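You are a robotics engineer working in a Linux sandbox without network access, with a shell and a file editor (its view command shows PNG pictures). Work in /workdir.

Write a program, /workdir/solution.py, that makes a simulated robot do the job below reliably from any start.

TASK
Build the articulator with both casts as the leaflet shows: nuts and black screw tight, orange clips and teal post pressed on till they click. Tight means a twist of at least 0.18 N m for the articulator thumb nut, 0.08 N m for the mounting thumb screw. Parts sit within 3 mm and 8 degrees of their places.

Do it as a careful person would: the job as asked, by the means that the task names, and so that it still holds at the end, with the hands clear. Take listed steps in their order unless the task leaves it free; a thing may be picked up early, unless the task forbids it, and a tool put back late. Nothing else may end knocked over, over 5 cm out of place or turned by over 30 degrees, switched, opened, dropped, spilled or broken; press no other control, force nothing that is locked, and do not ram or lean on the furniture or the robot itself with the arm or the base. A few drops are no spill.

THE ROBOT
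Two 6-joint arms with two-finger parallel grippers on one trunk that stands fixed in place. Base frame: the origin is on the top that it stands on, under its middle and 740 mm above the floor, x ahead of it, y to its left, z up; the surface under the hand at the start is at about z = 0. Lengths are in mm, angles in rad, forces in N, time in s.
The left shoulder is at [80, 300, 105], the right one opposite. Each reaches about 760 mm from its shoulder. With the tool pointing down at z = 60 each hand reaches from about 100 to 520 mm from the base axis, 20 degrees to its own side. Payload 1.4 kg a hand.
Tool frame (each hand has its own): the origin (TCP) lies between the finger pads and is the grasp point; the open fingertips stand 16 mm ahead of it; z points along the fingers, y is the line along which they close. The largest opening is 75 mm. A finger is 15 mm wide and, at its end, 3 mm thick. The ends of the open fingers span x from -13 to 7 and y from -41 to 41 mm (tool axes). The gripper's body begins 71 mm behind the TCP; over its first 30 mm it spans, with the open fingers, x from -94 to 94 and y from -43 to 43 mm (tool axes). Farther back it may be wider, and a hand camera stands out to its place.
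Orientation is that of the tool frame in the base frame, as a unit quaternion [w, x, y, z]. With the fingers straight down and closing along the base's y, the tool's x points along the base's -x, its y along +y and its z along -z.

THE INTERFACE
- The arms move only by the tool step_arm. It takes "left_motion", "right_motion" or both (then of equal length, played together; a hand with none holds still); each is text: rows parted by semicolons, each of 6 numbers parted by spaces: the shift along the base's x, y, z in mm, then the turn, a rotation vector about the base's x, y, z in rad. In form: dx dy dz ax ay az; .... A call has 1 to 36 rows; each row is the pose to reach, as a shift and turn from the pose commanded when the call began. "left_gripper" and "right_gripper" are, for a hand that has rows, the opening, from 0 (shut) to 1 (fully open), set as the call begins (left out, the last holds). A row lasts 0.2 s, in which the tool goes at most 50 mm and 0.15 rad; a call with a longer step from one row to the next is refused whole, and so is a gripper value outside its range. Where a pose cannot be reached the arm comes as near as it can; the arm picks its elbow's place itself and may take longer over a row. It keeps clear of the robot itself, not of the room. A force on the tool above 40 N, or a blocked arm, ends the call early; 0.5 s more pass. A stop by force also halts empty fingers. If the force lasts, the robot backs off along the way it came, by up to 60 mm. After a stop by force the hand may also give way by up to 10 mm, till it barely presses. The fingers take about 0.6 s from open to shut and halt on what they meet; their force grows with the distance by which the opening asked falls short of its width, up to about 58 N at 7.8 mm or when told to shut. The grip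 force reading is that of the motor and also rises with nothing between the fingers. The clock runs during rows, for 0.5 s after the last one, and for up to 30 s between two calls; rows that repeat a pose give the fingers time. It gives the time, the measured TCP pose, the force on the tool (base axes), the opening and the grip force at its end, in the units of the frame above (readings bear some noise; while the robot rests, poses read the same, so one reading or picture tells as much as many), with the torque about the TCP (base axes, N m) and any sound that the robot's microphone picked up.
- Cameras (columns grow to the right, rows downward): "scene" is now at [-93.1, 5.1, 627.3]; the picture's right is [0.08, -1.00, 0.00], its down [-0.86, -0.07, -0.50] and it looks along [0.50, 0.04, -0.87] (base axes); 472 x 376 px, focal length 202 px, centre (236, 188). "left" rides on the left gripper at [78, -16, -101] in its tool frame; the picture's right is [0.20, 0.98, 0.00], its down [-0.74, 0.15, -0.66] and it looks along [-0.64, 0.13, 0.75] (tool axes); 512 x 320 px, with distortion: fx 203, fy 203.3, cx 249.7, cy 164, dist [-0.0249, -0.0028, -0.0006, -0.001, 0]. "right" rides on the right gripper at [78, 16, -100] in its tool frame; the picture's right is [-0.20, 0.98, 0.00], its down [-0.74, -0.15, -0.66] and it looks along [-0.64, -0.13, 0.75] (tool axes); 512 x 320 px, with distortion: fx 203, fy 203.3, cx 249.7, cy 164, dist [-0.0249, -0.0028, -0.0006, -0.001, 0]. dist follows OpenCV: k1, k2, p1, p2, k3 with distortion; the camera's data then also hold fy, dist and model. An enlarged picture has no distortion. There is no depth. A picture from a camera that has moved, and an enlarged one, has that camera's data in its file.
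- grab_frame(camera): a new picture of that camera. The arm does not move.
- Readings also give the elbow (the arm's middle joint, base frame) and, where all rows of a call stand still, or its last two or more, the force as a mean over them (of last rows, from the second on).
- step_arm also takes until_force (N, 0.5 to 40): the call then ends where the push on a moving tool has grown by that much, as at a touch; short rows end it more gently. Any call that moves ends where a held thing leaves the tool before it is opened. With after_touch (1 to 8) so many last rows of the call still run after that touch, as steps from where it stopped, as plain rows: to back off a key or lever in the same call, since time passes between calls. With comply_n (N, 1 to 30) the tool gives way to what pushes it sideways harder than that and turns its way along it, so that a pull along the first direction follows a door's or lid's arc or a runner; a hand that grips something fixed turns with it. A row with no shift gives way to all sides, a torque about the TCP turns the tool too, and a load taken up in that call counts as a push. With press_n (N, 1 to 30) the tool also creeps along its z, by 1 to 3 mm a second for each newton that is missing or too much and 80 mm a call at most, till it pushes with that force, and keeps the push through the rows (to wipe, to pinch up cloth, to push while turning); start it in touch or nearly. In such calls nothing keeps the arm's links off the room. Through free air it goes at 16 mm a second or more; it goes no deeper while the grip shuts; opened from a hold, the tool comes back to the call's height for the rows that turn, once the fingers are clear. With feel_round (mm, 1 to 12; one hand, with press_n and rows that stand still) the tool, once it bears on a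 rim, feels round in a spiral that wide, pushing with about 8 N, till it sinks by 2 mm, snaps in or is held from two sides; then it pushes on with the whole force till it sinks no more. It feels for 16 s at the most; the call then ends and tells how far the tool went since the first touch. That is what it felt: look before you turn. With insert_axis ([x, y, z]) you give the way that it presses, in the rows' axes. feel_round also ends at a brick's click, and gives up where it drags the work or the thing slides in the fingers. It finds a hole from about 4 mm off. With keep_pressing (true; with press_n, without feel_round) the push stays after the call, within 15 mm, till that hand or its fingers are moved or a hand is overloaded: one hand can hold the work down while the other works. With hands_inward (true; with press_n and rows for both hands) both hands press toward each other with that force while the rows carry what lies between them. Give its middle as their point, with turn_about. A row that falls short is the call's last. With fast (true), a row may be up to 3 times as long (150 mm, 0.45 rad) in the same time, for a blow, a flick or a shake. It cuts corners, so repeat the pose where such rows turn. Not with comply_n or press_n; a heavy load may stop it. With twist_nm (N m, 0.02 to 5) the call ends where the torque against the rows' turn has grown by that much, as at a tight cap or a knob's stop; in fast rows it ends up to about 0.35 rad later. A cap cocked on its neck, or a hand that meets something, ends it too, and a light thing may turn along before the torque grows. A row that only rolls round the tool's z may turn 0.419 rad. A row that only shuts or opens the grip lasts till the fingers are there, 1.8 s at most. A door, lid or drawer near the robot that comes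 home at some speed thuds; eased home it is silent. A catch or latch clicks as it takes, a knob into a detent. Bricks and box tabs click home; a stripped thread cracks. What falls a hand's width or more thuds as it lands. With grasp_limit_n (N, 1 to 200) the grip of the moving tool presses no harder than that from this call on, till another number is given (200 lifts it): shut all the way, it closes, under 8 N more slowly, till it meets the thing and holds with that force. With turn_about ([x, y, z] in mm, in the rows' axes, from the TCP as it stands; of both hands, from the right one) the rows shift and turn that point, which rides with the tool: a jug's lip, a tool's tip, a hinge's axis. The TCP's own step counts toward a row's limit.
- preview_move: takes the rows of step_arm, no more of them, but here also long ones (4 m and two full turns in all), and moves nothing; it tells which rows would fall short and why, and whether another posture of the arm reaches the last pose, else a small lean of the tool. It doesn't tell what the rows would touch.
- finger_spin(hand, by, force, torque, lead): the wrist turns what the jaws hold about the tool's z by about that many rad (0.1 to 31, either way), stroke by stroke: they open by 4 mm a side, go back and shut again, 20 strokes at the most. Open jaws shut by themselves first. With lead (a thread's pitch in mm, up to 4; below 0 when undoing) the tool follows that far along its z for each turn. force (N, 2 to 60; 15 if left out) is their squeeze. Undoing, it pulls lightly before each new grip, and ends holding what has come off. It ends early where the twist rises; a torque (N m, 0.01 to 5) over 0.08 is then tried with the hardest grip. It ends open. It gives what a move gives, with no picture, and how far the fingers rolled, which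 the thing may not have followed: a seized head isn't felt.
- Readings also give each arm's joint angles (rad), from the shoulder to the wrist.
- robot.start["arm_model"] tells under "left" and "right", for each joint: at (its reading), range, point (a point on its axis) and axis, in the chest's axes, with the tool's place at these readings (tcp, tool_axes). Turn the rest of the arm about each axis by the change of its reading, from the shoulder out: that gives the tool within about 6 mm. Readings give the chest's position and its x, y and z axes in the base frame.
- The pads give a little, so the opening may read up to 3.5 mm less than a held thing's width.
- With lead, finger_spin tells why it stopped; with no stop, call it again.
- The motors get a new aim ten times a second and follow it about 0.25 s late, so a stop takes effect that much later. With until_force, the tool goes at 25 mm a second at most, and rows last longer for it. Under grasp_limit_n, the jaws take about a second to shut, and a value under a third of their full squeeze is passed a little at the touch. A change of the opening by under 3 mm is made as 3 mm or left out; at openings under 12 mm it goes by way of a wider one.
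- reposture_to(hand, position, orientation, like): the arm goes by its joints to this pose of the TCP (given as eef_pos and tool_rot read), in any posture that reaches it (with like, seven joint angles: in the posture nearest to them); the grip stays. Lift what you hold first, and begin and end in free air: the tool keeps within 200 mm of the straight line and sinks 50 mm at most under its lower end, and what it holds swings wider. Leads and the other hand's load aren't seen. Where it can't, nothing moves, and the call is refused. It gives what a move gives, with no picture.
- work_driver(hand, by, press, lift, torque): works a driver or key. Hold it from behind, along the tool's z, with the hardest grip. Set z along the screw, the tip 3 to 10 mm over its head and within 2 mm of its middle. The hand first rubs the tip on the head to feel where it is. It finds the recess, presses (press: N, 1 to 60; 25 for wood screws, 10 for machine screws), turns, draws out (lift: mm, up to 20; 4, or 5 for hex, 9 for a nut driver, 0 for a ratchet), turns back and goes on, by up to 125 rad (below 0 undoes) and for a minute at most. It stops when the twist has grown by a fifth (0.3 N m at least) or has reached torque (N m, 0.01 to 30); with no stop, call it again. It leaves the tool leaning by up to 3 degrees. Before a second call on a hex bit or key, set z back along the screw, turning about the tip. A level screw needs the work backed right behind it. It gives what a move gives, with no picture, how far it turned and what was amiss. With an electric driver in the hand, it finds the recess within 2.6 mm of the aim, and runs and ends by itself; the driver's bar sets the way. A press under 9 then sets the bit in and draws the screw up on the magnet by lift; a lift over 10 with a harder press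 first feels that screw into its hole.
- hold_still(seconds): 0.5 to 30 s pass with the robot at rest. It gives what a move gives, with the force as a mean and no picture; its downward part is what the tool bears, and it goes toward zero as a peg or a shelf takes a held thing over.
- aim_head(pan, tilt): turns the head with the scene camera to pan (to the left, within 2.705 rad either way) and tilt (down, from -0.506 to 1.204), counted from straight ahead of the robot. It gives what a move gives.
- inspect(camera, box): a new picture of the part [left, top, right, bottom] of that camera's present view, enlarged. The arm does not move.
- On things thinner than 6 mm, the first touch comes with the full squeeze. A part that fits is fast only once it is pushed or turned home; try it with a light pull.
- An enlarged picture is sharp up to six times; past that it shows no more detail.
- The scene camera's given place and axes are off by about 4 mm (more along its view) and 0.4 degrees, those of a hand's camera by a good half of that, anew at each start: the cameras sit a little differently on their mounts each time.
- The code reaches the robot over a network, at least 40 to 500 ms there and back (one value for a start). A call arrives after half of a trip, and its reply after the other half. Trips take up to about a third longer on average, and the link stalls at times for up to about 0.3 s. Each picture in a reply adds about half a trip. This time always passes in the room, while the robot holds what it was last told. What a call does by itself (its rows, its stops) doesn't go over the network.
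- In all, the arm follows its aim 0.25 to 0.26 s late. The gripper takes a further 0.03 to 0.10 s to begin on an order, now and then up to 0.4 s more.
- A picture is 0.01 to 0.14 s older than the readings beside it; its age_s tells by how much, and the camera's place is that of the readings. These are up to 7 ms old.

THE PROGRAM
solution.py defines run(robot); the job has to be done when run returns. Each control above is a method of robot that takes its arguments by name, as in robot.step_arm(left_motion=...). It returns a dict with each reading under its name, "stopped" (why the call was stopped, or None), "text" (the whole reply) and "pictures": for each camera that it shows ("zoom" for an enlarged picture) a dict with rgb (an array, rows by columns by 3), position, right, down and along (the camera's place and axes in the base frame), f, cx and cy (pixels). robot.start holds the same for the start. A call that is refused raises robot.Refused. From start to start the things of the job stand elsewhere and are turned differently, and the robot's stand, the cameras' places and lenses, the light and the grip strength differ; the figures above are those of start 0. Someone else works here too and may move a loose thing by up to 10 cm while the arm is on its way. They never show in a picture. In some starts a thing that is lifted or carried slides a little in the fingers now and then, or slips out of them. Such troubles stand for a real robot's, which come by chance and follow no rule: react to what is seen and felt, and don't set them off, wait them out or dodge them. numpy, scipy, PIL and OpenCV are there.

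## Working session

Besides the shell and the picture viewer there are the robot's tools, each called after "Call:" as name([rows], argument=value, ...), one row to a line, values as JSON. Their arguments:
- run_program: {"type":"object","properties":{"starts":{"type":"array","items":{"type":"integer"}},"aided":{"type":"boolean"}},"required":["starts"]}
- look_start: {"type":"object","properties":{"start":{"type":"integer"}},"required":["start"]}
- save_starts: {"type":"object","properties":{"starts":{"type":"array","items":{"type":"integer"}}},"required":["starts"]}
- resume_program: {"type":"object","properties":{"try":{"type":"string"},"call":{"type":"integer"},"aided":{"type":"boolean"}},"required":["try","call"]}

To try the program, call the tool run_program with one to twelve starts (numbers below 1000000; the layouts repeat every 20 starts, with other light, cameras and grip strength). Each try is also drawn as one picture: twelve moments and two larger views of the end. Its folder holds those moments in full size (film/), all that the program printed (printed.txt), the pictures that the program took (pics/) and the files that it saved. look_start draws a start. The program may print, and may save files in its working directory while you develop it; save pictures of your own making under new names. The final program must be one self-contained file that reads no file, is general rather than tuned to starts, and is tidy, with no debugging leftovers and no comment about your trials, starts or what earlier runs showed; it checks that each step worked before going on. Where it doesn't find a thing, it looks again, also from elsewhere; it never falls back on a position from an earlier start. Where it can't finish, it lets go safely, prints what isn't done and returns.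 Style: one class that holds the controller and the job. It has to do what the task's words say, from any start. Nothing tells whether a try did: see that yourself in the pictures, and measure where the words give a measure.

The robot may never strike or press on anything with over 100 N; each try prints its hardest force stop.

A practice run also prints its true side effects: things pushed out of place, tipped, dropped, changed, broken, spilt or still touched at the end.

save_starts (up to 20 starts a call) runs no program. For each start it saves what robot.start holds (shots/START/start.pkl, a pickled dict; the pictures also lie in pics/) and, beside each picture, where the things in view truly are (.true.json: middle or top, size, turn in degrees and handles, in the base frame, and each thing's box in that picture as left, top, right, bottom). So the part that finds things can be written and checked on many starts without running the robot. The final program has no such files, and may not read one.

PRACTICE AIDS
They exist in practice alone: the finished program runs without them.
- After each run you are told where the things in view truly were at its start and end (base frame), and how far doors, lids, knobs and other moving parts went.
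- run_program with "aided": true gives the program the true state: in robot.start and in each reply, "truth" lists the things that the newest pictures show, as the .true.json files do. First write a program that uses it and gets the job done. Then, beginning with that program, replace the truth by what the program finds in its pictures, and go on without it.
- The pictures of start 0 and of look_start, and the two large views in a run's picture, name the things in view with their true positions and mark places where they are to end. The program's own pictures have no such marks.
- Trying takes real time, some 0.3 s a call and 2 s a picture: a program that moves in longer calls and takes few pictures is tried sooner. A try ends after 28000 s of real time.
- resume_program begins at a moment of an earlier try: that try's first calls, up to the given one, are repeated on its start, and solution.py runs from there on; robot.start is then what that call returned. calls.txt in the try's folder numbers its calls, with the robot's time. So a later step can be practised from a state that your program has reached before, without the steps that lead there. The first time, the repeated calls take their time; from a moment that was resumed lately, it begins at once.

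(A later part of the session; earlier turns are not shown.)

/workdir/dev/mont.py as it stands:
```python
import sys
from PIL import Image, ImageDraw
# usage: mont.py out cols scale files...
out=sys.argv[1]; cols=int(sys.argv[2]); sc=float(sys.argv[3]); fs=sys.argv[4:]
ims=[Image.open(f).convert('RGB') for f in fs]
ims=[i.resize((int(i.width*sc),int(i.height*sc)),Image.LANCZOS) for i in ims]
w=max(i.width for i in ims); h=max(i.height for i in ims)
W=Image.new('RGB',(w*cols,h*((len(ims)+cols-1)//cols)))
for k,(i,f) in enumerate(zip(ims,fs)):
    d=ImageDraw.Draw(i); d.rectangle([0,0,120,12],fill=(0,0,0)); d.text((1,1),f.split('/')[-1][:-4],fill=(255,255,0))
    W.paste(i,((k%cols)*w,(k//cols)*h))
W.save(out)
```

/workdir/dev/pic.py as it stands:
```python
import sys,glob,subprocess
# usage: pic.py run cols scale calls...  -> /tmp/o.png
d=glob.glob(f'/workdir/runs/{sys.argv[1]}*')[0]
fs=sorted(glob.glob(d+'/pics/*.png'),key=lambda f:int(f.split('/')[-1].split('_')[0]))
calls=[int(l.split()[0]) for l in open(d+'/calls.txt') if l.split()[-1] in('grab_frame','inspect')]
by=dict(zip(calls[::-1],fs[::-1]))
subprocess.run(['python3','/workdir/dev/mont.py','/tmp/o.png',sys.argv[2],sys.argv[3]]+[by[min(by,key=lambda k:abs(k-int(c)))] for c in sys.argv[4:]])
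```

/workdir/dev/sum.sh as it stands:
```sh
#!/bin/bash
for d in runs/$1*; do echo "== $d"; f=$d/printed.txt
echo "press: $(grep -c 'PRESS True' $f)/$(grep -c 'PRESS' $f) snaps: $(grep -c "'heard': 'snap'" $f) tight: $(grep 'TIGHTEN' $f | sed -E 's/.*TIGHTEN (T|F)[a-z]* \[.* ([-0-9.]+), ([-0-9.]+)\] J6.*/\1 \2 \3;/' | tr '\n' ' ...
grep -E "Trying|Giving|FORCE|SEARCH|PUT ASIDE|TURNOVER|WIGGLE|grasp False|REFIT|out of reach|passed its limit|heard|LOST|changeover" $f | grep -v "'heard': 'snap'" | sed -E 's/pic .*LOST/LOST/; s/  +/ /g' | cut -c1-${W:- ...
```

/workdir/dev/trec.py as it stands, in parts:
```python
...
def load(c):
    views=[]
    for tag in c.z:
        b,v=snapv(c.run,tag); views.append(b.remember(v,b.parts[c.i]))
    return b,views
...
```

Call:
run_program(starts=[9,10,11,12,13,14,15,16], aided=true)

```text
start 9: the program ran to its end; ended at 2281 s after 1171 calls; force stops 0; side effects: none; picture: runs/042_start9/film.png
truly, at the start (base frame, mm): column sleeve middle [286.0, 215.0, 39.0], turned -90.0 degrees; column sleeve middle [286.0, 265.0, 39.0], turned -90.0 degrees; hinge bridge middle [233.0, 315.0, 26.0], turned 0.0 degrees; pin table middle [266.0, -395.0, 14.0], turned -90.0 degrees; lower mounting plate middle [186.0, -220.0, 16.0], turned -90.0 degrees; lower study cast middle [184.0, -310.0, 22.0], turned -90.0 degrees; upper study cast middle [270.0, -315.0, 25.0], turned -90.0 degrees; upper mounting plate middle [274.0, -225.0, 14.0], turned -90.0 degrees; upper arm middle [236.0, 385.0, 23.0], turned -90.0 degrees; incisal pin middle [191.0, 460.0, 56.0], turned -90.0 degrees; articulator thumb nut middle [344.0, -240.0, 16.0], turned -90.0 degrees; hinge clip middle [231.0, 210.0, 15.0], turned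 -90.0 degrees; articulator thumb nut middle [344.0, -305.0, 16.0], turned -90.0 degrees; hinge clip middle [231.0, 262.0, 15.0], turned -90.0 degrees; rest post middle [176.0, 230.0, 22.0], turned -90.0 degrees; jaw leaflet middle [551.0, 255.0, 133.0], turned -90.0 degrees
truly, at the end (base frame, mm): column sleeve middle [310.0, 25.0, 53.0], turned -96.0 degrees; column sleeve middle [311.0, 145.0, 53.0], turned -125.0 degrees; hinge bridge middle [310.0, 85.0, 102.0], turned -90.0 degrees; pin table middle [174.0, 85.0, 28.0], turned -61.0 degrees; lower mounting plate middle [236.0, 86.0, 30.0], turned -90.0 degrees; lower study cast middle [233.0, 86.0, 46.0], turned -91.0 degrees; wax bite middle [233.0, 86.0, 61.0], turned -92.0 degrees; upper study cast middle [233.0, 86.0, 78.0], turned -92.0 degrees; upper mounting plate middle [237.0, 86.0, 96.0], turned -94.0 degrees; upper arm middle [238.0, 84.0, 110.0], turned -90.0 degrees; incisal pin middle [174.0, 84.0, 83.0], turned 164.0 degrees; articulator thumb nut middle [310.0, 25.0, 103.0], turned -57.0 degrees; hinge clip middle [310.0, 105.0, 120.0], turned -90.0 degrees; articulator thumb nut middle [310.0, 145.0, 103.0], turned -41.0 degrees; hinge clip middle [310.0, 65.0, 120.0], turned -89.0 degrees; mounting thumb screw middle [236.0, 84.0, 112.0], turned -136.0 degrees
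                                                                                                                                                                                                                                                                                                                                                                                                                                                                                                                                                                                                                                                                                                                                                                                                                                                                                                                                                                                                                                                                                                                                                                                                                                                                                                                                                                                                                                                                                                                                                                                                                                                                                                                                                                                                                                                                                                                                                                                                                                                                                                                                                                                                                                                                                                                                                                                                                                                                                                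                                                                                           
done 17

start 10: the program ran to its end; ended at 2493 s after 1276 calls; force stops 0; side effects: none; picture: runs/042_start10/film.png
truly, at the start (base frame, mm): column sleeve middle [286.0, 215.0, 39.0], turned -90.0 degrees; column sleeve middle [286.0, 265.0, 39.0], turned -90.0 degrees; hinge bridge middle [233.0, 315.0, 26.0], turned 0.0 degrees; pin table middle [266.0, -395.0, 14.0], turned -90.0 degrees; lower mounting plate middle [186.0, -220.0, 16.0], turned -90.0 degrees; lower study cast middle [184.0, -310.0, 22.0], turned -90.0 degrees; upper study cast middle [270.0, -315.0, 25.0], turned -90.0 degrees; upper mounting plate middle [274.0, -225.0, 14.0], turned -90.0 degrees; upper arm middle [236.0, 385.0, 23.0], turned -90.0 degrees; incisal pin middle [191.0, 460.0, 56.0], turned -90.0 degrees; articulator thumb nut middle [344.0, -240.0, 16.0], turned -90.0 degrees; hinge clip middle [231.0, 210.0, 15.0], turned -90.0 degrees; articulator thumb nut middle [344.0, -305.0, 16.0], turned -90.0 degrees; hinge clip middle [231.0, 262.0, 15.0], turned -90.0 degrees; rest post middle [176.0, 230.0, 22.0], turned -90.0 degrees; jaw leaflet middle [551.0, 255.0, 133.0], turned -90.0 degrees
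truly, at the end (base frame, mm): column sleeve middle [310.0, 25.0, 53.0], turned -129.0 degrees; column sleeve middle [310.0, 145.0, 53.0], turned -139.0 degrees; hinge bridge middle [310.0, 85.0, 102.0], turned -90.0 degrees; pin table middle [174.0, 86.0, 28.0], turned -15.0 degrees; lower mounting plate middle [236.0, 86.0, 30.0], turned -91.0 degrees; lower study cast middle [232.0, 86.0, 46.0], turned -91.0 degrees; wax bite middle [232.0, 86.0, 61.0], turned 87.0 degrees; upper study cast middle [233.0, 87.0, 78.0], turned -93.0 degrees; upper mounting plate middle [237.0, 87.0, 96.0], turned -95.0 degrees; upper arm middle [238.0, 86.0, 110.0], turned -91.0 degrees; incisal pin middle [175.0, 86.0, 83.0], turned -75.0 degrees; articulator thumb nut middle [310.0, 25.0, 103.0], turned -51.0 degrees; hinge clip middle [310.0, 65.0, 120.0], turned -90.0 degrees; articulator thumb nut middle [310.0, 145.0, 103.0], turned 52.0 degrees; hinge clip middle [310.0, 105.0, 120.0], turned -89.0 degrees; mounting thumb screw middle [236.0, 86.0, 112.0], turned -123.0 degrees
                                                                                                                                                                                                                                                                                                                                                                                                                                                                                                                                                                                                                                                                                                                                                                                                                                                                                                                                                                                                                                                                                                                                                                                                                                                                                                                                                             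                                                                                                                                                                                                                                                                                                                                                                                                                                                                                                                                                                                                                                                                                                                                                                                                                                                                                                                                                                                                                                                                                                                                                                                                                              
done 17

start 11: the program ran to its end; ended at 2154 s after 1141 calls; force stops 0; side effects: none; picture: runs/042_start11/film.png
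truly, at the start (base frame, mm): column sleeve middle [286.0, 215.0, 39.0], turned -90.0 degrees; column sleeve middle [286.0, 265.0, 39.0], turned -90.0 degrees; hinge bridge middle [233.0, 315.0, 26.0], turned 0.0 degrees; pin table middle [266.0, -395.0, 14.0], turned -90.0 degrees; lower mounting plate middle [186.0, -220.0, 16.0], turned -90.0 degrees; lower study cast middle [184.0, -310.0, 22.0], turned -90.0 degrees; upper study cast middle [270.0, -315.0, 25.0], turned -90.0 degrees; upper mounting plate middle [274.0, -225.0, 14.0], turned -90.0 degrees; upper arm middle [236.0, 385.0, 23.0], turned -90.0 degrees; incisal pin middle [191.0, 460.0, 56.0], turned -90.0 degrees; articulator thumb nut middle [344.0, -240.0, 16.0], turned -90.0 degrees; hinge clip middle [231.0, 210.0, 15.0], turned -90.0 degrees; articulator thumb nut middle [344.0, -305.0, 16.0], turned -90.0 degrees; hinge clip middle [231.0, 262.0, 15.0], turned -90.0 degrees; rest post middle [176.0, 230.0, 22.0], turned -90.0 degrees; jaw leaflet middle [551.0, 255.0, 133.0], turned -90.0 degrees
truly, at the end (base frame, mm): column sleeve middle [310.0, 25.0, 53.0], turned -128.0 degrees; column sleeve middle [310.0, 145.0, 53.0], turned -112.0 degrees; hinge bridge middle [310.0, 85.0, 102.0], turned -90.0 degrees; pin table middle [174.0, 86.0, 28.0], turned -15.0 degrees; lower mounting plate middle [236.0, 86.0, 30.0], turned -90.0 degrees; lower study cast middle [233.0, 86.0, 46.0], turned -91.0 degrees; wax bite middle [233.0, 86.0, 61.0], turned -93.0 degrees; upper study cast middle [233.0, 87.0, 78.0], turned -93.0 degrees; upper mounting plate middle [238.0, 87.0, 96.0], turned -94.0 degrees; upper arm middle [237.0, 85.0, 110.0], turned -91.0 degrees; incisal pin middle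 [174.0, 86.0, 83.0], turned 150.0 degrees; articulator thumb nut middle [310.0, 25.0, 103.0], turned -59.0 degrees; hinge clip middle [309.0, 65.0, 120.0], turned -90.0 degrees; articulator thumb nut middle [310.0, 145.0, 103.0], turned -43.0 degrees; hinge clip middle [310.0, 105.0, 120.0], turned -89.0 degrees; mounting thumb screw middle [236.0, 85.0, 112.0], turned -151.0 degrees
                                                                                                                                                                                                                                                                                                                                                                                                                                                                                                                                                                                                                                                                                                                                                                                                                                                                                                                                                                                                                                                                                                                                                                                                                                                                                                                                                                                                                                                                                                                                                                                                                                                                                                                                                                                                                                                                                                                                                                                                                                                                                            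                                                                                                                                                                                                                                                                                                                                                                                                                                                                                               
done 17

start 12: the program ran to its end; ended at 2899 s after 1280 calls; force stops 0; side effects: none; picture: runs/042_start12/film.png
truly, at the start (base frame, mm): column sleeve middle [286.0, 215.0, 39.0], turned -90.0 degrees; column sleeve middle [286.0, 265.0, 39.0], turned -90.0 degrees; hinge bridge middle [233.0, 315.0, 26.0], turned 0.0 degrees; pin table middle [266.0, -395.0, 14.0], turned -90.0 degrees; lower mounting plate middle [186.0, -220.0, 16.0], turned -90.0 degrees; lower study cast middle [184.0, -310.0, 22.0], turned -90.0 degrees; upper study cast middle [270.0, -315.0, 25.0], turned -90.0 degrees; upper mounting plate middle [274.0, -225.0, 14.0], turned -90.0 degrees; upper arm middle [236.0, 385.0, 23.0], turned -90.0 degrees; incisal pin middle [191.0, 460.0, 56.0], turned -90.0 degrees; articulator thumb nut middle [344.0, -240.0, 16.0], turned -90.0 degrees; hinge clip middle [231.0, 210.0, 15.0], turned -90.0 degrees; articulator thumb nut middle [344.0, -305.0, 16.0], turned -90.0 degrees; hinge clip middle [231.0, 262.0, 15.0], turned -90.0 degrees; rest post middle [176.0, 230.0, 22.0], turned -90.0 degrees; articulator leaflet middle [539.0, -244.0, 133.0], turned -82.0 degrees
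truly, at the end (base frame, mm): column sleeve middle [310.0, 25.0, 53.0], turned -123.0 degrees; column sleeve middle [311.0, 145.0, 53.0], turned -123.0 degrees; hinge bridge middle [310.0, 86.0, 102.0], turned -91.0 degrees; pin table middle [175.0, 86.0, 28.0], turned -60.0 degrees; lower mounting plate middle [237.0, 86.0, 30.0], turned -90.0 degrees; lower study cast middle [233.0, 86.0, 46.0], turned -91.0 degrees; wax bite middle [233.0, 87.0, 61.0], turned -93.0 degrees; upper study cast middle [233.0, 87.0, 78.0], turned -93.0 degrees; upper mounting plate middle [237.0, 87.0, 96.0], turned -95.0 degrees; upper arm middle [238.0, 85.0, 110.0], turned -90.0 degrees; incisal pin middle [175.0, 86.0, 83.0], turned 13.0 degrees; articulator thumb nut middle [311.0, 146.0, 103.0], turned -63.0 degrees; hinge clip middle [311.0, 106.0, 120.0], turned -90.0 degrees; articulator thumb nut middle [310.0, 26.0, 103.0], turned -75.0 degrees; hinge clip middle [310.0, 66.0, 120.0], turned 90.0 degrees; mounting thumb screw middle [237.0, 85.0, 112.0], turned -136.0 degrees
                                                                                                                                                                                                                                                                                                                                                                                                                                                                                                                                                                                                                                                                                                                                                                                                                                                                                                                                                                                                                                                                                                                                                                                                                                                                                                                                                             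                                                                                                                                                                                                                                                                                                                                                                                                                                                                                                                                                                                                                                                                                                                                                                                                                                                                                                                                                                                                                                                                                                                                                                                                                              
done 17

start 13: the program ran to its end; ended at 2755 s after 1206 calls; force stops 0; side effects: none; picture: runs/042_start13/film.png
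truly, at the start (base frame, mm): column sleeve middle [286.0, 215.0, 39.0], turned -90.0 degrees; column sleeve middle [286.0, 265.0, 39.0], turned -90.0 degrees; hinge bridge middle [233.0, 315.0, 26.0], turned 0.0 degrees; pin table middle [266.0, -395.0, 14.0], turned -90.0 degrees; lower mounting plate middle [186.0, -220.0, 16.0], turned -90.0 degrees; lower study cast middle [184.0, -310.0, 22.0], turned -90.0 degrees; upper study cast middle [270.0, -315.0, 25.0], turned -90.0 degrees; upper mounting plate middle [274.0, -225.0, 14.0], turned -90.0 degrees; upper arm middle [236.0, 385.0, 23.0], turned -90.0 degrees; incisal pin middle [191.0, 460.0, 56.0], turned -90.0 degrees; articulator thumb nut middle [344.0, -240.0, 16.0], turned -90.0 degrees; hinge clip middle [231.0, 210.0, 15.0], turned -90.0 degrees; articulator thumb nut middle [344.0, -305.0, 16.0], turned -90.0 degrees; hinge clip middle [231.0, 262.0, 15.0], turned -90.0 degrees; jaw leaflet middle [551.0, 255.0, 133.0], turned -90.0 degrees; articulator leaflet middle [545.0, -216.0, 133.0], turned -98.0 degrees
truly, at the end (base frame, mm): column sleeve middle [310.0, 25.0, 53.0], turned -122.0 degrees; column sleeve middle [311.0, 145.0, 53.0], turned -119.0 degrees; hinge bridge middle [310.0, 85.0, 102.0], turned -90.0 degrees; pin table middle [174.0, 86.0, 28.0], turned -60.0 degrees; lower mounting plate middle [236.0, 86.0, 30.0], turned -91.0 degrees; lower study cast middle [232.0, 86.0, 46.0], turned -91.0 degrees; wax bite middle [232.0, 86.0, 61.0], turned -93.0 degrees; upper study cast middle [233.0, 87.0, 78.0], turned -93.0 degrees; upper mounting plate middle [237.0, 86.0, 96.0], turned -95.0 degrees; upper arm middle [238.0, 85.0, 110.0], turned -90.0 degrees; incisal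 pin middle [174.0, 86.0, 83.0], turned 15.0 degrees; articulator thumb nut middle [310.0, 145.0, 103.0], turned -65.0 degrees; hinge clip middle [310.0, 65.0, 120.0], turned -90.0 degrees; articulator thumb nut middle [310.0, 25.0, 103.0], turned -70.0 degrees; hinge clip middle [310.0, 105.0, 120.0], turned -90.0 degrees; mounting thumb screw middle [236.0, 85.0, 112.0], turned 100.0 degrees
                                                                                                                                                                                                                                                                                                                                                                                                                                                                                                                                                                                                                                                                                                                                                                                                                                                                                                                                                                                                                                                                                                                                                                                                                                                                                                                                                                                                                                                                                                                                                                                                                                                                                                                                                                                                                                                                                                                                                                                                                                                                                   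                                                                                                                                                                                                                                                                                                                                                                                                                                                                                                        
done 17

start 14: the program ran to its end; ended at 2595 s after 1379 calls; force stops 0; side effects: none; picture: runs/042_start14/film.png
truly, at the start (base frame, mm): column sleeve middle [286.0, 215.0, 39.0], turned -90.0 degrees; column sleeve middle [286.0, 265.0, 39.0], turned -90.0 degrees; hinge bridge middle [233.0, 315.0, 26.0], turned 0.0 degrees; pin table middle [266.0, -395.0, 14.0], turned -90.0 degrees; lower mounting plate middle [186.0, -220.0, 16.0], turned -90.0 degrees; lower study cast middle [184.0, -310.0, 22.0], turned -90.0 degrees; upper study cast middle [270.0, -315.0, 25.0], turned -90.0 degrees; upper mounting plate middle [274.0, -225.0, 14.0], turned -90.0 degrees; upper arm middle [236.0, 385.0, 23.0], turned -90.0 degrees; incisal pin middle [191.0, 460.0, 56.0], turned -90.0 degrees; articulator thumb nut middle [344.0, -240.0, 16.0], turned -90.0 degrees; hinge clip middle [231.0, 210.0, 15.0], turned -90.0 degrees; articulator thumb nut middle [344.0, -305.0, 16.0], turned -90.0 degrees; hinge clip middle [231.0, 262.0, 15.0], turned -90.0 degrees; rest post middle [176.0, 230.0, 22.0], turned -90.0 degrees; jaw leaflet middle [551.0, 255.0, 133.0], turned -90.0 degrees
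truly, at the end (base frame, mm): column sleeve middle [310.0, 25.0, 53.0], turned -123.0 degrees; column sleeve middle [310.0, 145.0, 53.0], turned -123.0 degrees; hinge bridge middle [310.0, 85.0, 102.0], turned -90.0 degrees; pin table middle [174.0, 85.0, 28.0], turned 74.0 degrees; lower mounting plate middle [236.0, 85.0, 30.0], turned -90.0 degrees; lower study cast middle [233.0, 86.0, 46.0], turned -91.0 degrees; wax bite middle [233.0, 86.0, 61.0], turned -92.0 degrees; upper study cast middle [233.0, 86.0, 78.0], turned -93.0 degrees; upper mounting plate middle [237.0, 86.0, 96.0], turned -94.0 degrees; upper arm middle [238.0, 85.0, 110.0], turned -90.0 degrees; incisal pin middle [175.0, 86.0, 83.0], turned 13.0 degrees; articulator thumb nut middle [310.0, 145.0, 103.0], turned -62.0 degrees; hinge clip middle [310.0, 65.0, 120.0], turned -89.0 degrees; articulator thumb nut middle [310.0, 25.0, 103.0], turned -111.0 degrees; hinge clip middle [310.0, 105.0, 120.0], turned -89.0 degrees; mounting thumb screw middle [236.0, 85.0, 112.0], turned -136.0 degrees
                                                                                                                                                                                                                                                                                                                                                                                                                                                                                                                                                                                                                                                                                                                                                                                                                                                                                                                                                                                                                                                                                                                                                                                                                                                                                                                                                            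                                                                                                                                                                                                                                                                                                                                                                                                                                                                                                                                                                                                                                                                                                                                                                                                                                                                                                                                                                                                                                                                                                                                                                                                                               
done 17

start 15: the program ran to its end; ended at 2730 s after 1418 calls; force stops 0; side effects: none; picture: runs/042_start15/film.png
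truly, at the start (base frame, mm): column sleeve middle [286.0, 215.0, 39.0], turned -90.0 degrees; column sleeve middle [286.0, 265.0, 39.0], turned -90.0 degrees; hinge bridge middle [233.0, 315.0, 26.0], turned 0.0 degrees; pin table middle [266.0, -395.0, 14.0], turned -90.0 degrees; lower mounting plate middle [186.0, -220.0, 16.0], turned -90.0 degrees; lower study cast middle [184.0, -310.0, 22.0], turned -90.0 degrees; upper study cast middle [270.0, -315.0, 25.0], turned -90.0 degrees; upper mounting plate middle [274.0, -225.0, 14.0], turned -90.0 degrees; upper arm middle [236.0, 385.0, 23.0], turned -90.0 degrees; incisal pin middle [191.0, 460.0, 56.0], turned -90.0 degrees; articulator thumb nut middle [344.0, -240.0, 16.0], turned -90.0 degrees; hinge clip middle [231.0, 210.0, 15.0], turned -90.0 degrees; articulator thumb nut middle [344.0, -305.0, 16.0], turned -90.0 degrees; hinge clip middle [231.0, 262.0, 15.0], turned -90.0 degrees; rest post middle [176.0, 230.0, 22.0], turned -90.0 degrees; jaw leaflet middle [551.0, 255.0, 133.0], turned -90.0 degrees
truly, at the end (base frame, mm): column sleeve middle [310.0, 25.0, 53.0], turned -120.0 degrees; column sleeve middle [310.0, 145.0, 53.0], turned -107.0 degrees; hinge bridge middle [310.0, 85.0, 102.0], turned -90.0 degrees; pin table middle [174.0, 86.0, 28.0], turned -41.0 degrees; lower mounting plate middle [236.0, 86.0, 30.0], turned -90.0 degrees; lower study cast middle [233.0, 86.0, 46.0], turned -91.0 degrees; wax bite middle [233.0, 86.0, 61.0], turned -93.0 degrees; upper study cast middle [233.0, 86.0, 78.0], turned -93.0 degrees; upper mounting plate middle [238.0, 86.0, 96.0], turned -94.0 degrees; upper arm middle [238.0, 85.0, 110.0], turned -90.0 degrees; incisal pin middle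 [174.0, 86.0, 83.0], turned -111.0 degrees; articulator thumb nut middle [310.0, 25.0, 103.0], turned -20.0 degrees; hinge clip middle [310.0, 65.0, 120.0], turned -90.0 degrees; articulator thumb nut middle [310.0, 145.0, 103.0], turned -45.0 degrees; hinge clip middle [310.0, 105.0, 120.0], turned -90.0 degrees; mounting thumb screw middle [236.0, 85.0, 112.0], turned 140.0 degrees
                                                                                                                                                                                                                                                                                                                                                                                                                                                                                                                                                                                                                                                                                                                                                                                                                                                                                                                                                                                                                                                                                                                                                                                                                                                                                                                                                                                                                                                                                                                                                                                                                                                                                                                                                                                                                                                                                                                                                                                                                                                                                            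                                                                                                                                                                                                                                                                                                                                                                                                                                                                                               
done 17

start 16: the program ran to its end; ended at 2184 s after 1132 calls; force stops 0; side effects: none; picture: runs/042_start16/film.png
truly, at the start (base frame, mm): column sleeve middle [286.0, 215.0, 39.0], turned -90.0 degrees; column sleeve middle [286.0, 265.0, 39.0], turned -90.0 degrees; hinge bridge middle [233.0, 315.0, 26.0], turned 0.0 degrees; pin table middle [266.0, -395.0, 14.0], turned -90.0 degrees; lower mounting plate middle [186.0, -220.0, 16.0], turned -90.0 degrees; lower study cast middle [184.0, -310.0, 22.0], turned -90.0 degrees; upper study cast middle [270.0, -315.0, 25.0], turned -90.0 degrees; upper mounting plate middle [274.0, -225.0, 14.0], turned -90.0 degrees; upper arm middle [236.0, 385.0, 23.0], turned -90.0 degrees; incisal pin middle [191.0, 460.0, 56.0], turned -90.0 degrees; articulator thumb nut middle [344.0, -240.0, 16.0], turned -90.0 degrees; hinge clip middle [231.0, 210.0, 15.0], turned -90.0 degrees; articulator thumb nut middle [344.0, -305.0, 16.0], turned -90.0 degrees; hinge clip middle [231.0, 262.0, 15.0], turned -90.0 degrees; articulator leaflet middle [543.0, -234.0, 133.0], turned -94.0 degrees; jaw leaflet middle [551.0, 255.0, 133.0], turned -90.0 degrees
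truly, at the end (base frame, mm): column sleeve middle [310.0, 25.0, 53.0], turned -123.0 degrees; column sleeve middle [310.0, 145.0, 53.0], turned -121.0 degrees; hinge bridge middle [310.0, 85.0, 102.0], turned -90.0 degrees; pin table middle [174.0, 86.0, 28.0], turned 74.0 degrees; lower mounting plate middle [236.0, 85.0, 30.0], turned -90.0 degrees; lower study cast middle [233.0, 86.0, 46.0], turned -91.0 degrees; wax bite middle [233.0, 86.0, 61.0], turned -92.0 degrees; upper study cast middle [233.0, 86.0, 78.0], turned -92.0 degrees; upper mounting plate middle [238.0, 86.0, 96.0], turned -93.0 degrees; upper arm middle [238.0, 85.0, 110.0], turned -90.0 degrees; incisal pin middle [174.0, 86.0, 83.0], turned 147.0 degrees; articulator thumb nut middle [310.0, 145.0, 103.0], turned -67.0 degrees; hinge clip middle [310.0, 65.0, 120.0], turned -89.0 degrees; articulator thumb nut middle [310.0, 25.0, 103.0], turned -40.0 degrees; hinge clip middle [310.0, 105.0, 120.0], turned -89.0 degrees; mounting thumb screw middle [236.0, 85.0, 112.0], turned -164.0 degrees
                                                                                                                                                                                                                                                                                                                                                                                                                                                                                                                                                                                                                                                                                                                                                                                                                                                                                                                                                                                                                                                                                                                                                                                                                                                                                                                                                            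                                                                                                                                                                                                                                                                                                                                                                                                                                                                                                                                                                                                                                                                                                                                                                                                                                                                                                                                                                                                                                                                                                                                                                                                                               
done 17
```

```bash
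cd /workdir; grep -n -E "wax" runs/042_start10/printed.txt | grep -v "  pic " | cut -c1-200; grep -A3 "DROPPED wax" runs/042_start10/printed.txt | cut -c1-100 | head -3;  grep "examined" runs/042_start10/printed.txt | cut -c1-150
```

```text
167:[650 1332s] grip wax bite (9) right yaw 0 tilt 20 cost 4.3 0.6s take seat
169:[662 1354s] DROPPED wax bite (9) [ 249. -267.   59.]
171:[663 1356s] SEARCH wax bite (9)
172:[675 1386s] RECOGNISE wax bite (9) 3 [ 245. -267.] score 0.67 share 0.97 [ 191. -284.   15.] lean 165
173:[689 1430s] RECOGNISE wax bite (9) 3 [ 191. -284.] score 0.66 share 1.00 [ 192. -284.   14.] lean 21
175:[691 1430s] no grip wax bite (9) 0.1s
176:[691 1430s] no grip wax bite (9) 0.1s
177:[691 1430s] grip wax bite (9) left yaw 0 tilt 15 cost 2.3 0.4s  seat
179:[691 1430s] TURNOVER wax bite (9) cost 19 right w 56 lean 21 -> 5 tilts 19 35 to [ 232. -130.] 1s
181:[709 1474s] SEARCH wax bite (9)
182:[720 1500s] RECOGNISE wax bite (9) 3 [ 229. -128.] score 0.63 share 0.99 [ 229. -129.   13.] lean 1
184:[722 1500s] grip wax bite (9) right yaw 44 tilt 14 cost 4.1 0.6s take seat
191:[749 1542s] placed wax bite (9) [-0.84  0.5  47.6  -0.64 -0.41  0.15] base [232.91  87.93   7.93  -0.    -0.01   0.03]
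[662 1354s] DROPPED wax bite (9) [ 249. -267.   59.]
Trying again: dropped.
[663 1356s] SEARCH wax bite (9)
[62 141s]   examined True [([286.0, 215.0, 39.0], 0), ([286.0, 265.0, 39.0], 0)]
[116 235s]   examined True [([310.0, 25.0, 53.0], 0), ([286.0, 265.0, 39.0], 0)]
[203 389s]   examined True [([344.0, -240.0, 16.0], 0), ([335.0, -211.0, 16.0], 0)]
[394 803s]   examined True [([330.0, -257.0, 16.0], 0), ([310.0, 145.0, 103.0], 0)]
[549 1152s]   examined True [([192.0, -175.0, 16.0], 0)]
[691 1430s]   examined True [([194.0, -286.0, 13.0], 180)]
[722 1500s]   examined True [([231.0, -132.0, 13.0], 180)]
[949 1838s]   examined False [([208.0, 333.0, 14.0], 87)]
[991 1944s]   examined True [([208.0, 333.0, 14.0], 87)]
[1022 2019s]   examined True [([333.0, 348.0, 14.0], 87)]
[1047 2070s]   examined True [([335.0, 349.0, 14.0], 87)]
```

```bash
cd /workdir && python3 dev/pic.py 042_start10 3 0.9 657 660 713 717 720 746 && python3 - <<'E'
import json,glob
for f in glob.glob('/workdir/shots/0/pics/*true.json'):
    T=json.load(open(f)); T=T['things'] if isinstance(T,dict) else T
    for t in T:
        if 'wax' in t['name']: print(t)
E
```

```text
(no output)
```

View /tmp/o.png

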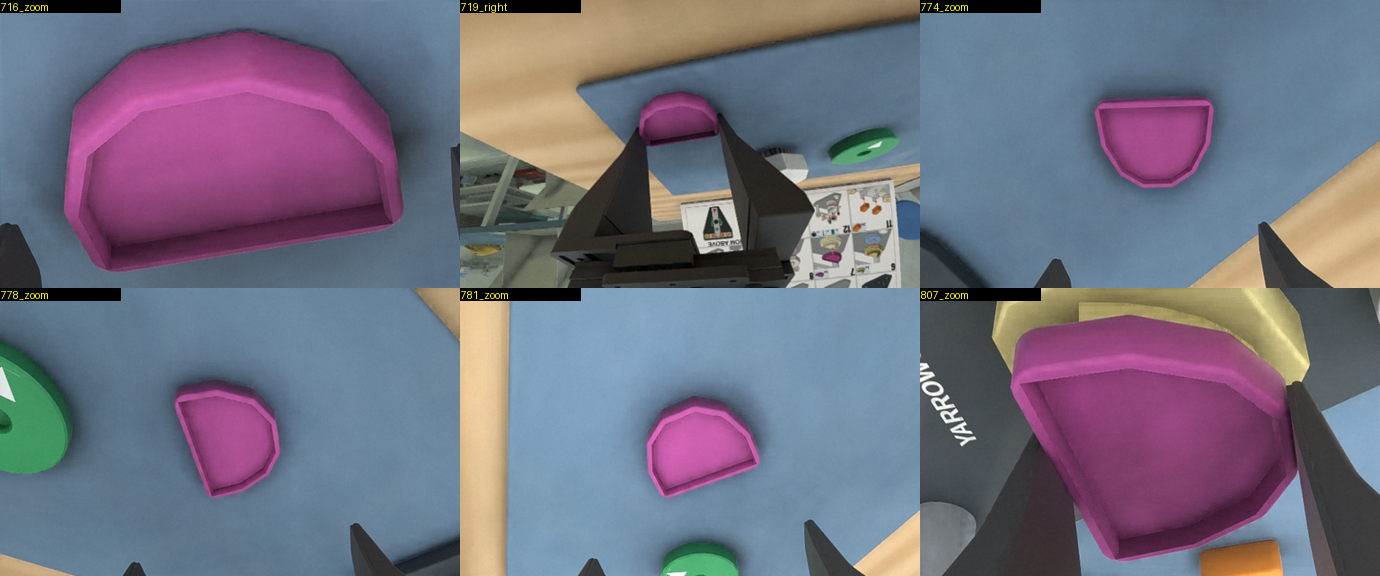

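```bash
cd /workdir && W=100 dev/sum.sh 042 | grep -v "SEARCH\|Trying again: dropped\|WIGGLE\|changeover"; grep -c "examined False" runs/042*/printed.txt; grep -h "examined False" runs/042*/printed.txt | cut -c1-110
```

```text
== runs/042_start10
press: 3/3 snaps: 3 tight: T 0.31 0.33; T 0.37 0.37; T 0.22 0.4; 
[205 403s] LOST ['thumb nut (5)'] 
[603 1252s] step_arm {'right hand out of reach, approached as far as the arm can': "row 5 (row 5: th
[691 1430s] TURNOVER wax bite (9) cost 19 right w 56 lean 21 -> 5 tilts 19 35 to [ 232. -130.] 1s
[991 1944s] TURNOVER incisal pin (16) cost 55 left w 7 lean 85 -> 90 tilts 20 15 to [328. 401.] 6s
Trying again: the incisal pin (16) slipped from the fingers.
== runs/042_start11
press: 3/3 snaps: 3 tight: T 0.31 0.37; T 0.39 0.37; T 0.24 0.38; 
[547 1126s] step_arm {'right hand out of reach, approached as far as the arm can': "row 7 (row 7: th
== runs/042_start12
press: 3/3 snaps: 3 tight: T 0.31 0.31; F 0.28 0.24; T 0.33 0.41; T 0.23 0.32; 
Trying again: the bridge (3) slipped from the fingers.
[824 1859s] TURNOVER clip (13) cost 16 left w 28 lean 91 -> 10 tilts 36 45 to [229. 273.] 5s
[969 2162s] step_arm {'heard': 'thud'}
Trying again: the incisal pin (16) slipped from the fingers.
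== runs/042_start13
press: 3/3 snaps: 3 tight: T 0.43 0.31; T 0.4 0.33; T 0.28 0.27; 
== runs/042_start14
press: 3/3 snaps: 3 tight: T 0.34 0.36; T 0.31 0.48; T 0.25 0.23; 
[292 595s] LOST ['thumb nut (5)'] 
[539 1120s] step_arm {'right hand out of reach, approached as far as the arm can': "row 6 (row 6: th
[547 1145s] step_arm {'right hand out of reach, approached as far as the arm can': "row 5 (row 5: th
[986 1885s] TURNOVER incisal pin (16) cost 56 left w 7 lean 85 -> 90 tilts 25 20 to [330. 403.] 6s
[1118 2101s] PUT ASIDE incisal pin (16) 13.5
== runs/042_start15
press: 3/3 snaps: 3 tight: T 0.32 0.5; T 0.31 0.34; T 0.32 0.38; 
[1051 1990s] TURNOVER incisal pin (16) cost 47 left w 15 lean 87 -> 90 tilts 23 20 to [331. 218.] 5s
[1195 2281s] TURNOVER thumb screw (17) cost 52 left w 26 lean 180 -> 90 tilts 50 40 to [329. 326.] 7
== runs/042_start16
press: 3/3 snaps: 3 tight: T 0.35 0.34; T 0.34 0.37; T 0.24 0.37; 
[113 218s] step_arm {'heard': 'thud'}
[515 1080s] step_arm {'right hand out of reach, approached as far as the arm can': "row 4 (row 4: th
== runs/042_start9
press: 3/3 snaps: 3 tight: T 0.41 0.33; T 0.47 0.32; T 0.26 0.34; 
runs/042_start10/printed.txt:1
runs/042_start11/printed.txt:0
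runs/042_start12/printed.txt:1
runs/042_start13/printed.txt:1
runs/042_start14/printed.txt:1
runs/042_start15/printed.txt:7
runs/042_start16/printed.txt:0
runs/042_start9/printed.txt:0
[949 1838s]   examined False [([208.0, 333.0, 14.0], 87)]
[978 2188s]   examined False [([311.0, 425.0, 14.0], 87)]
[909 2036s]   examined False [([230.0, 378.0, 14.0], 87)]
[944 1778s]   examined False [([198.0, 340.0, 14.0], 87)]
[911 1613s]   examined False [([70.0, 592.0, 6.0], 87)]
[952 1718s]   examined False [([70.0, 592.0, 6.0], 87)]
[962 1748s]   examined False [([70.0, 592.0, 6.0], 87)]
[973 1786s]   examined False [([70.0, 592.0, 6.0], 87)]
[983 1816s]   examined False [([70.0, 592.0, 6.0], 87)]
[995 1857s]   examined False [([70.0, 592.0, 6.0], 87)]
[1153 2181s]   examined False [([236.0, 365.0, 21.0], 180)]
```

```bash
cd /workdir && python3 dev/make.py --final && wc solution.py && ls runs 2>/dev/null | tail -3; ls
```

```text
  2012  12740 108350 solution.py
042_start15
042_start16
042_start9
dev
pics
runs
shots
solution.py
src
src_v1
src_v2
src_v3
src_v4
src_v5
src_v6
src_v7
start0
```

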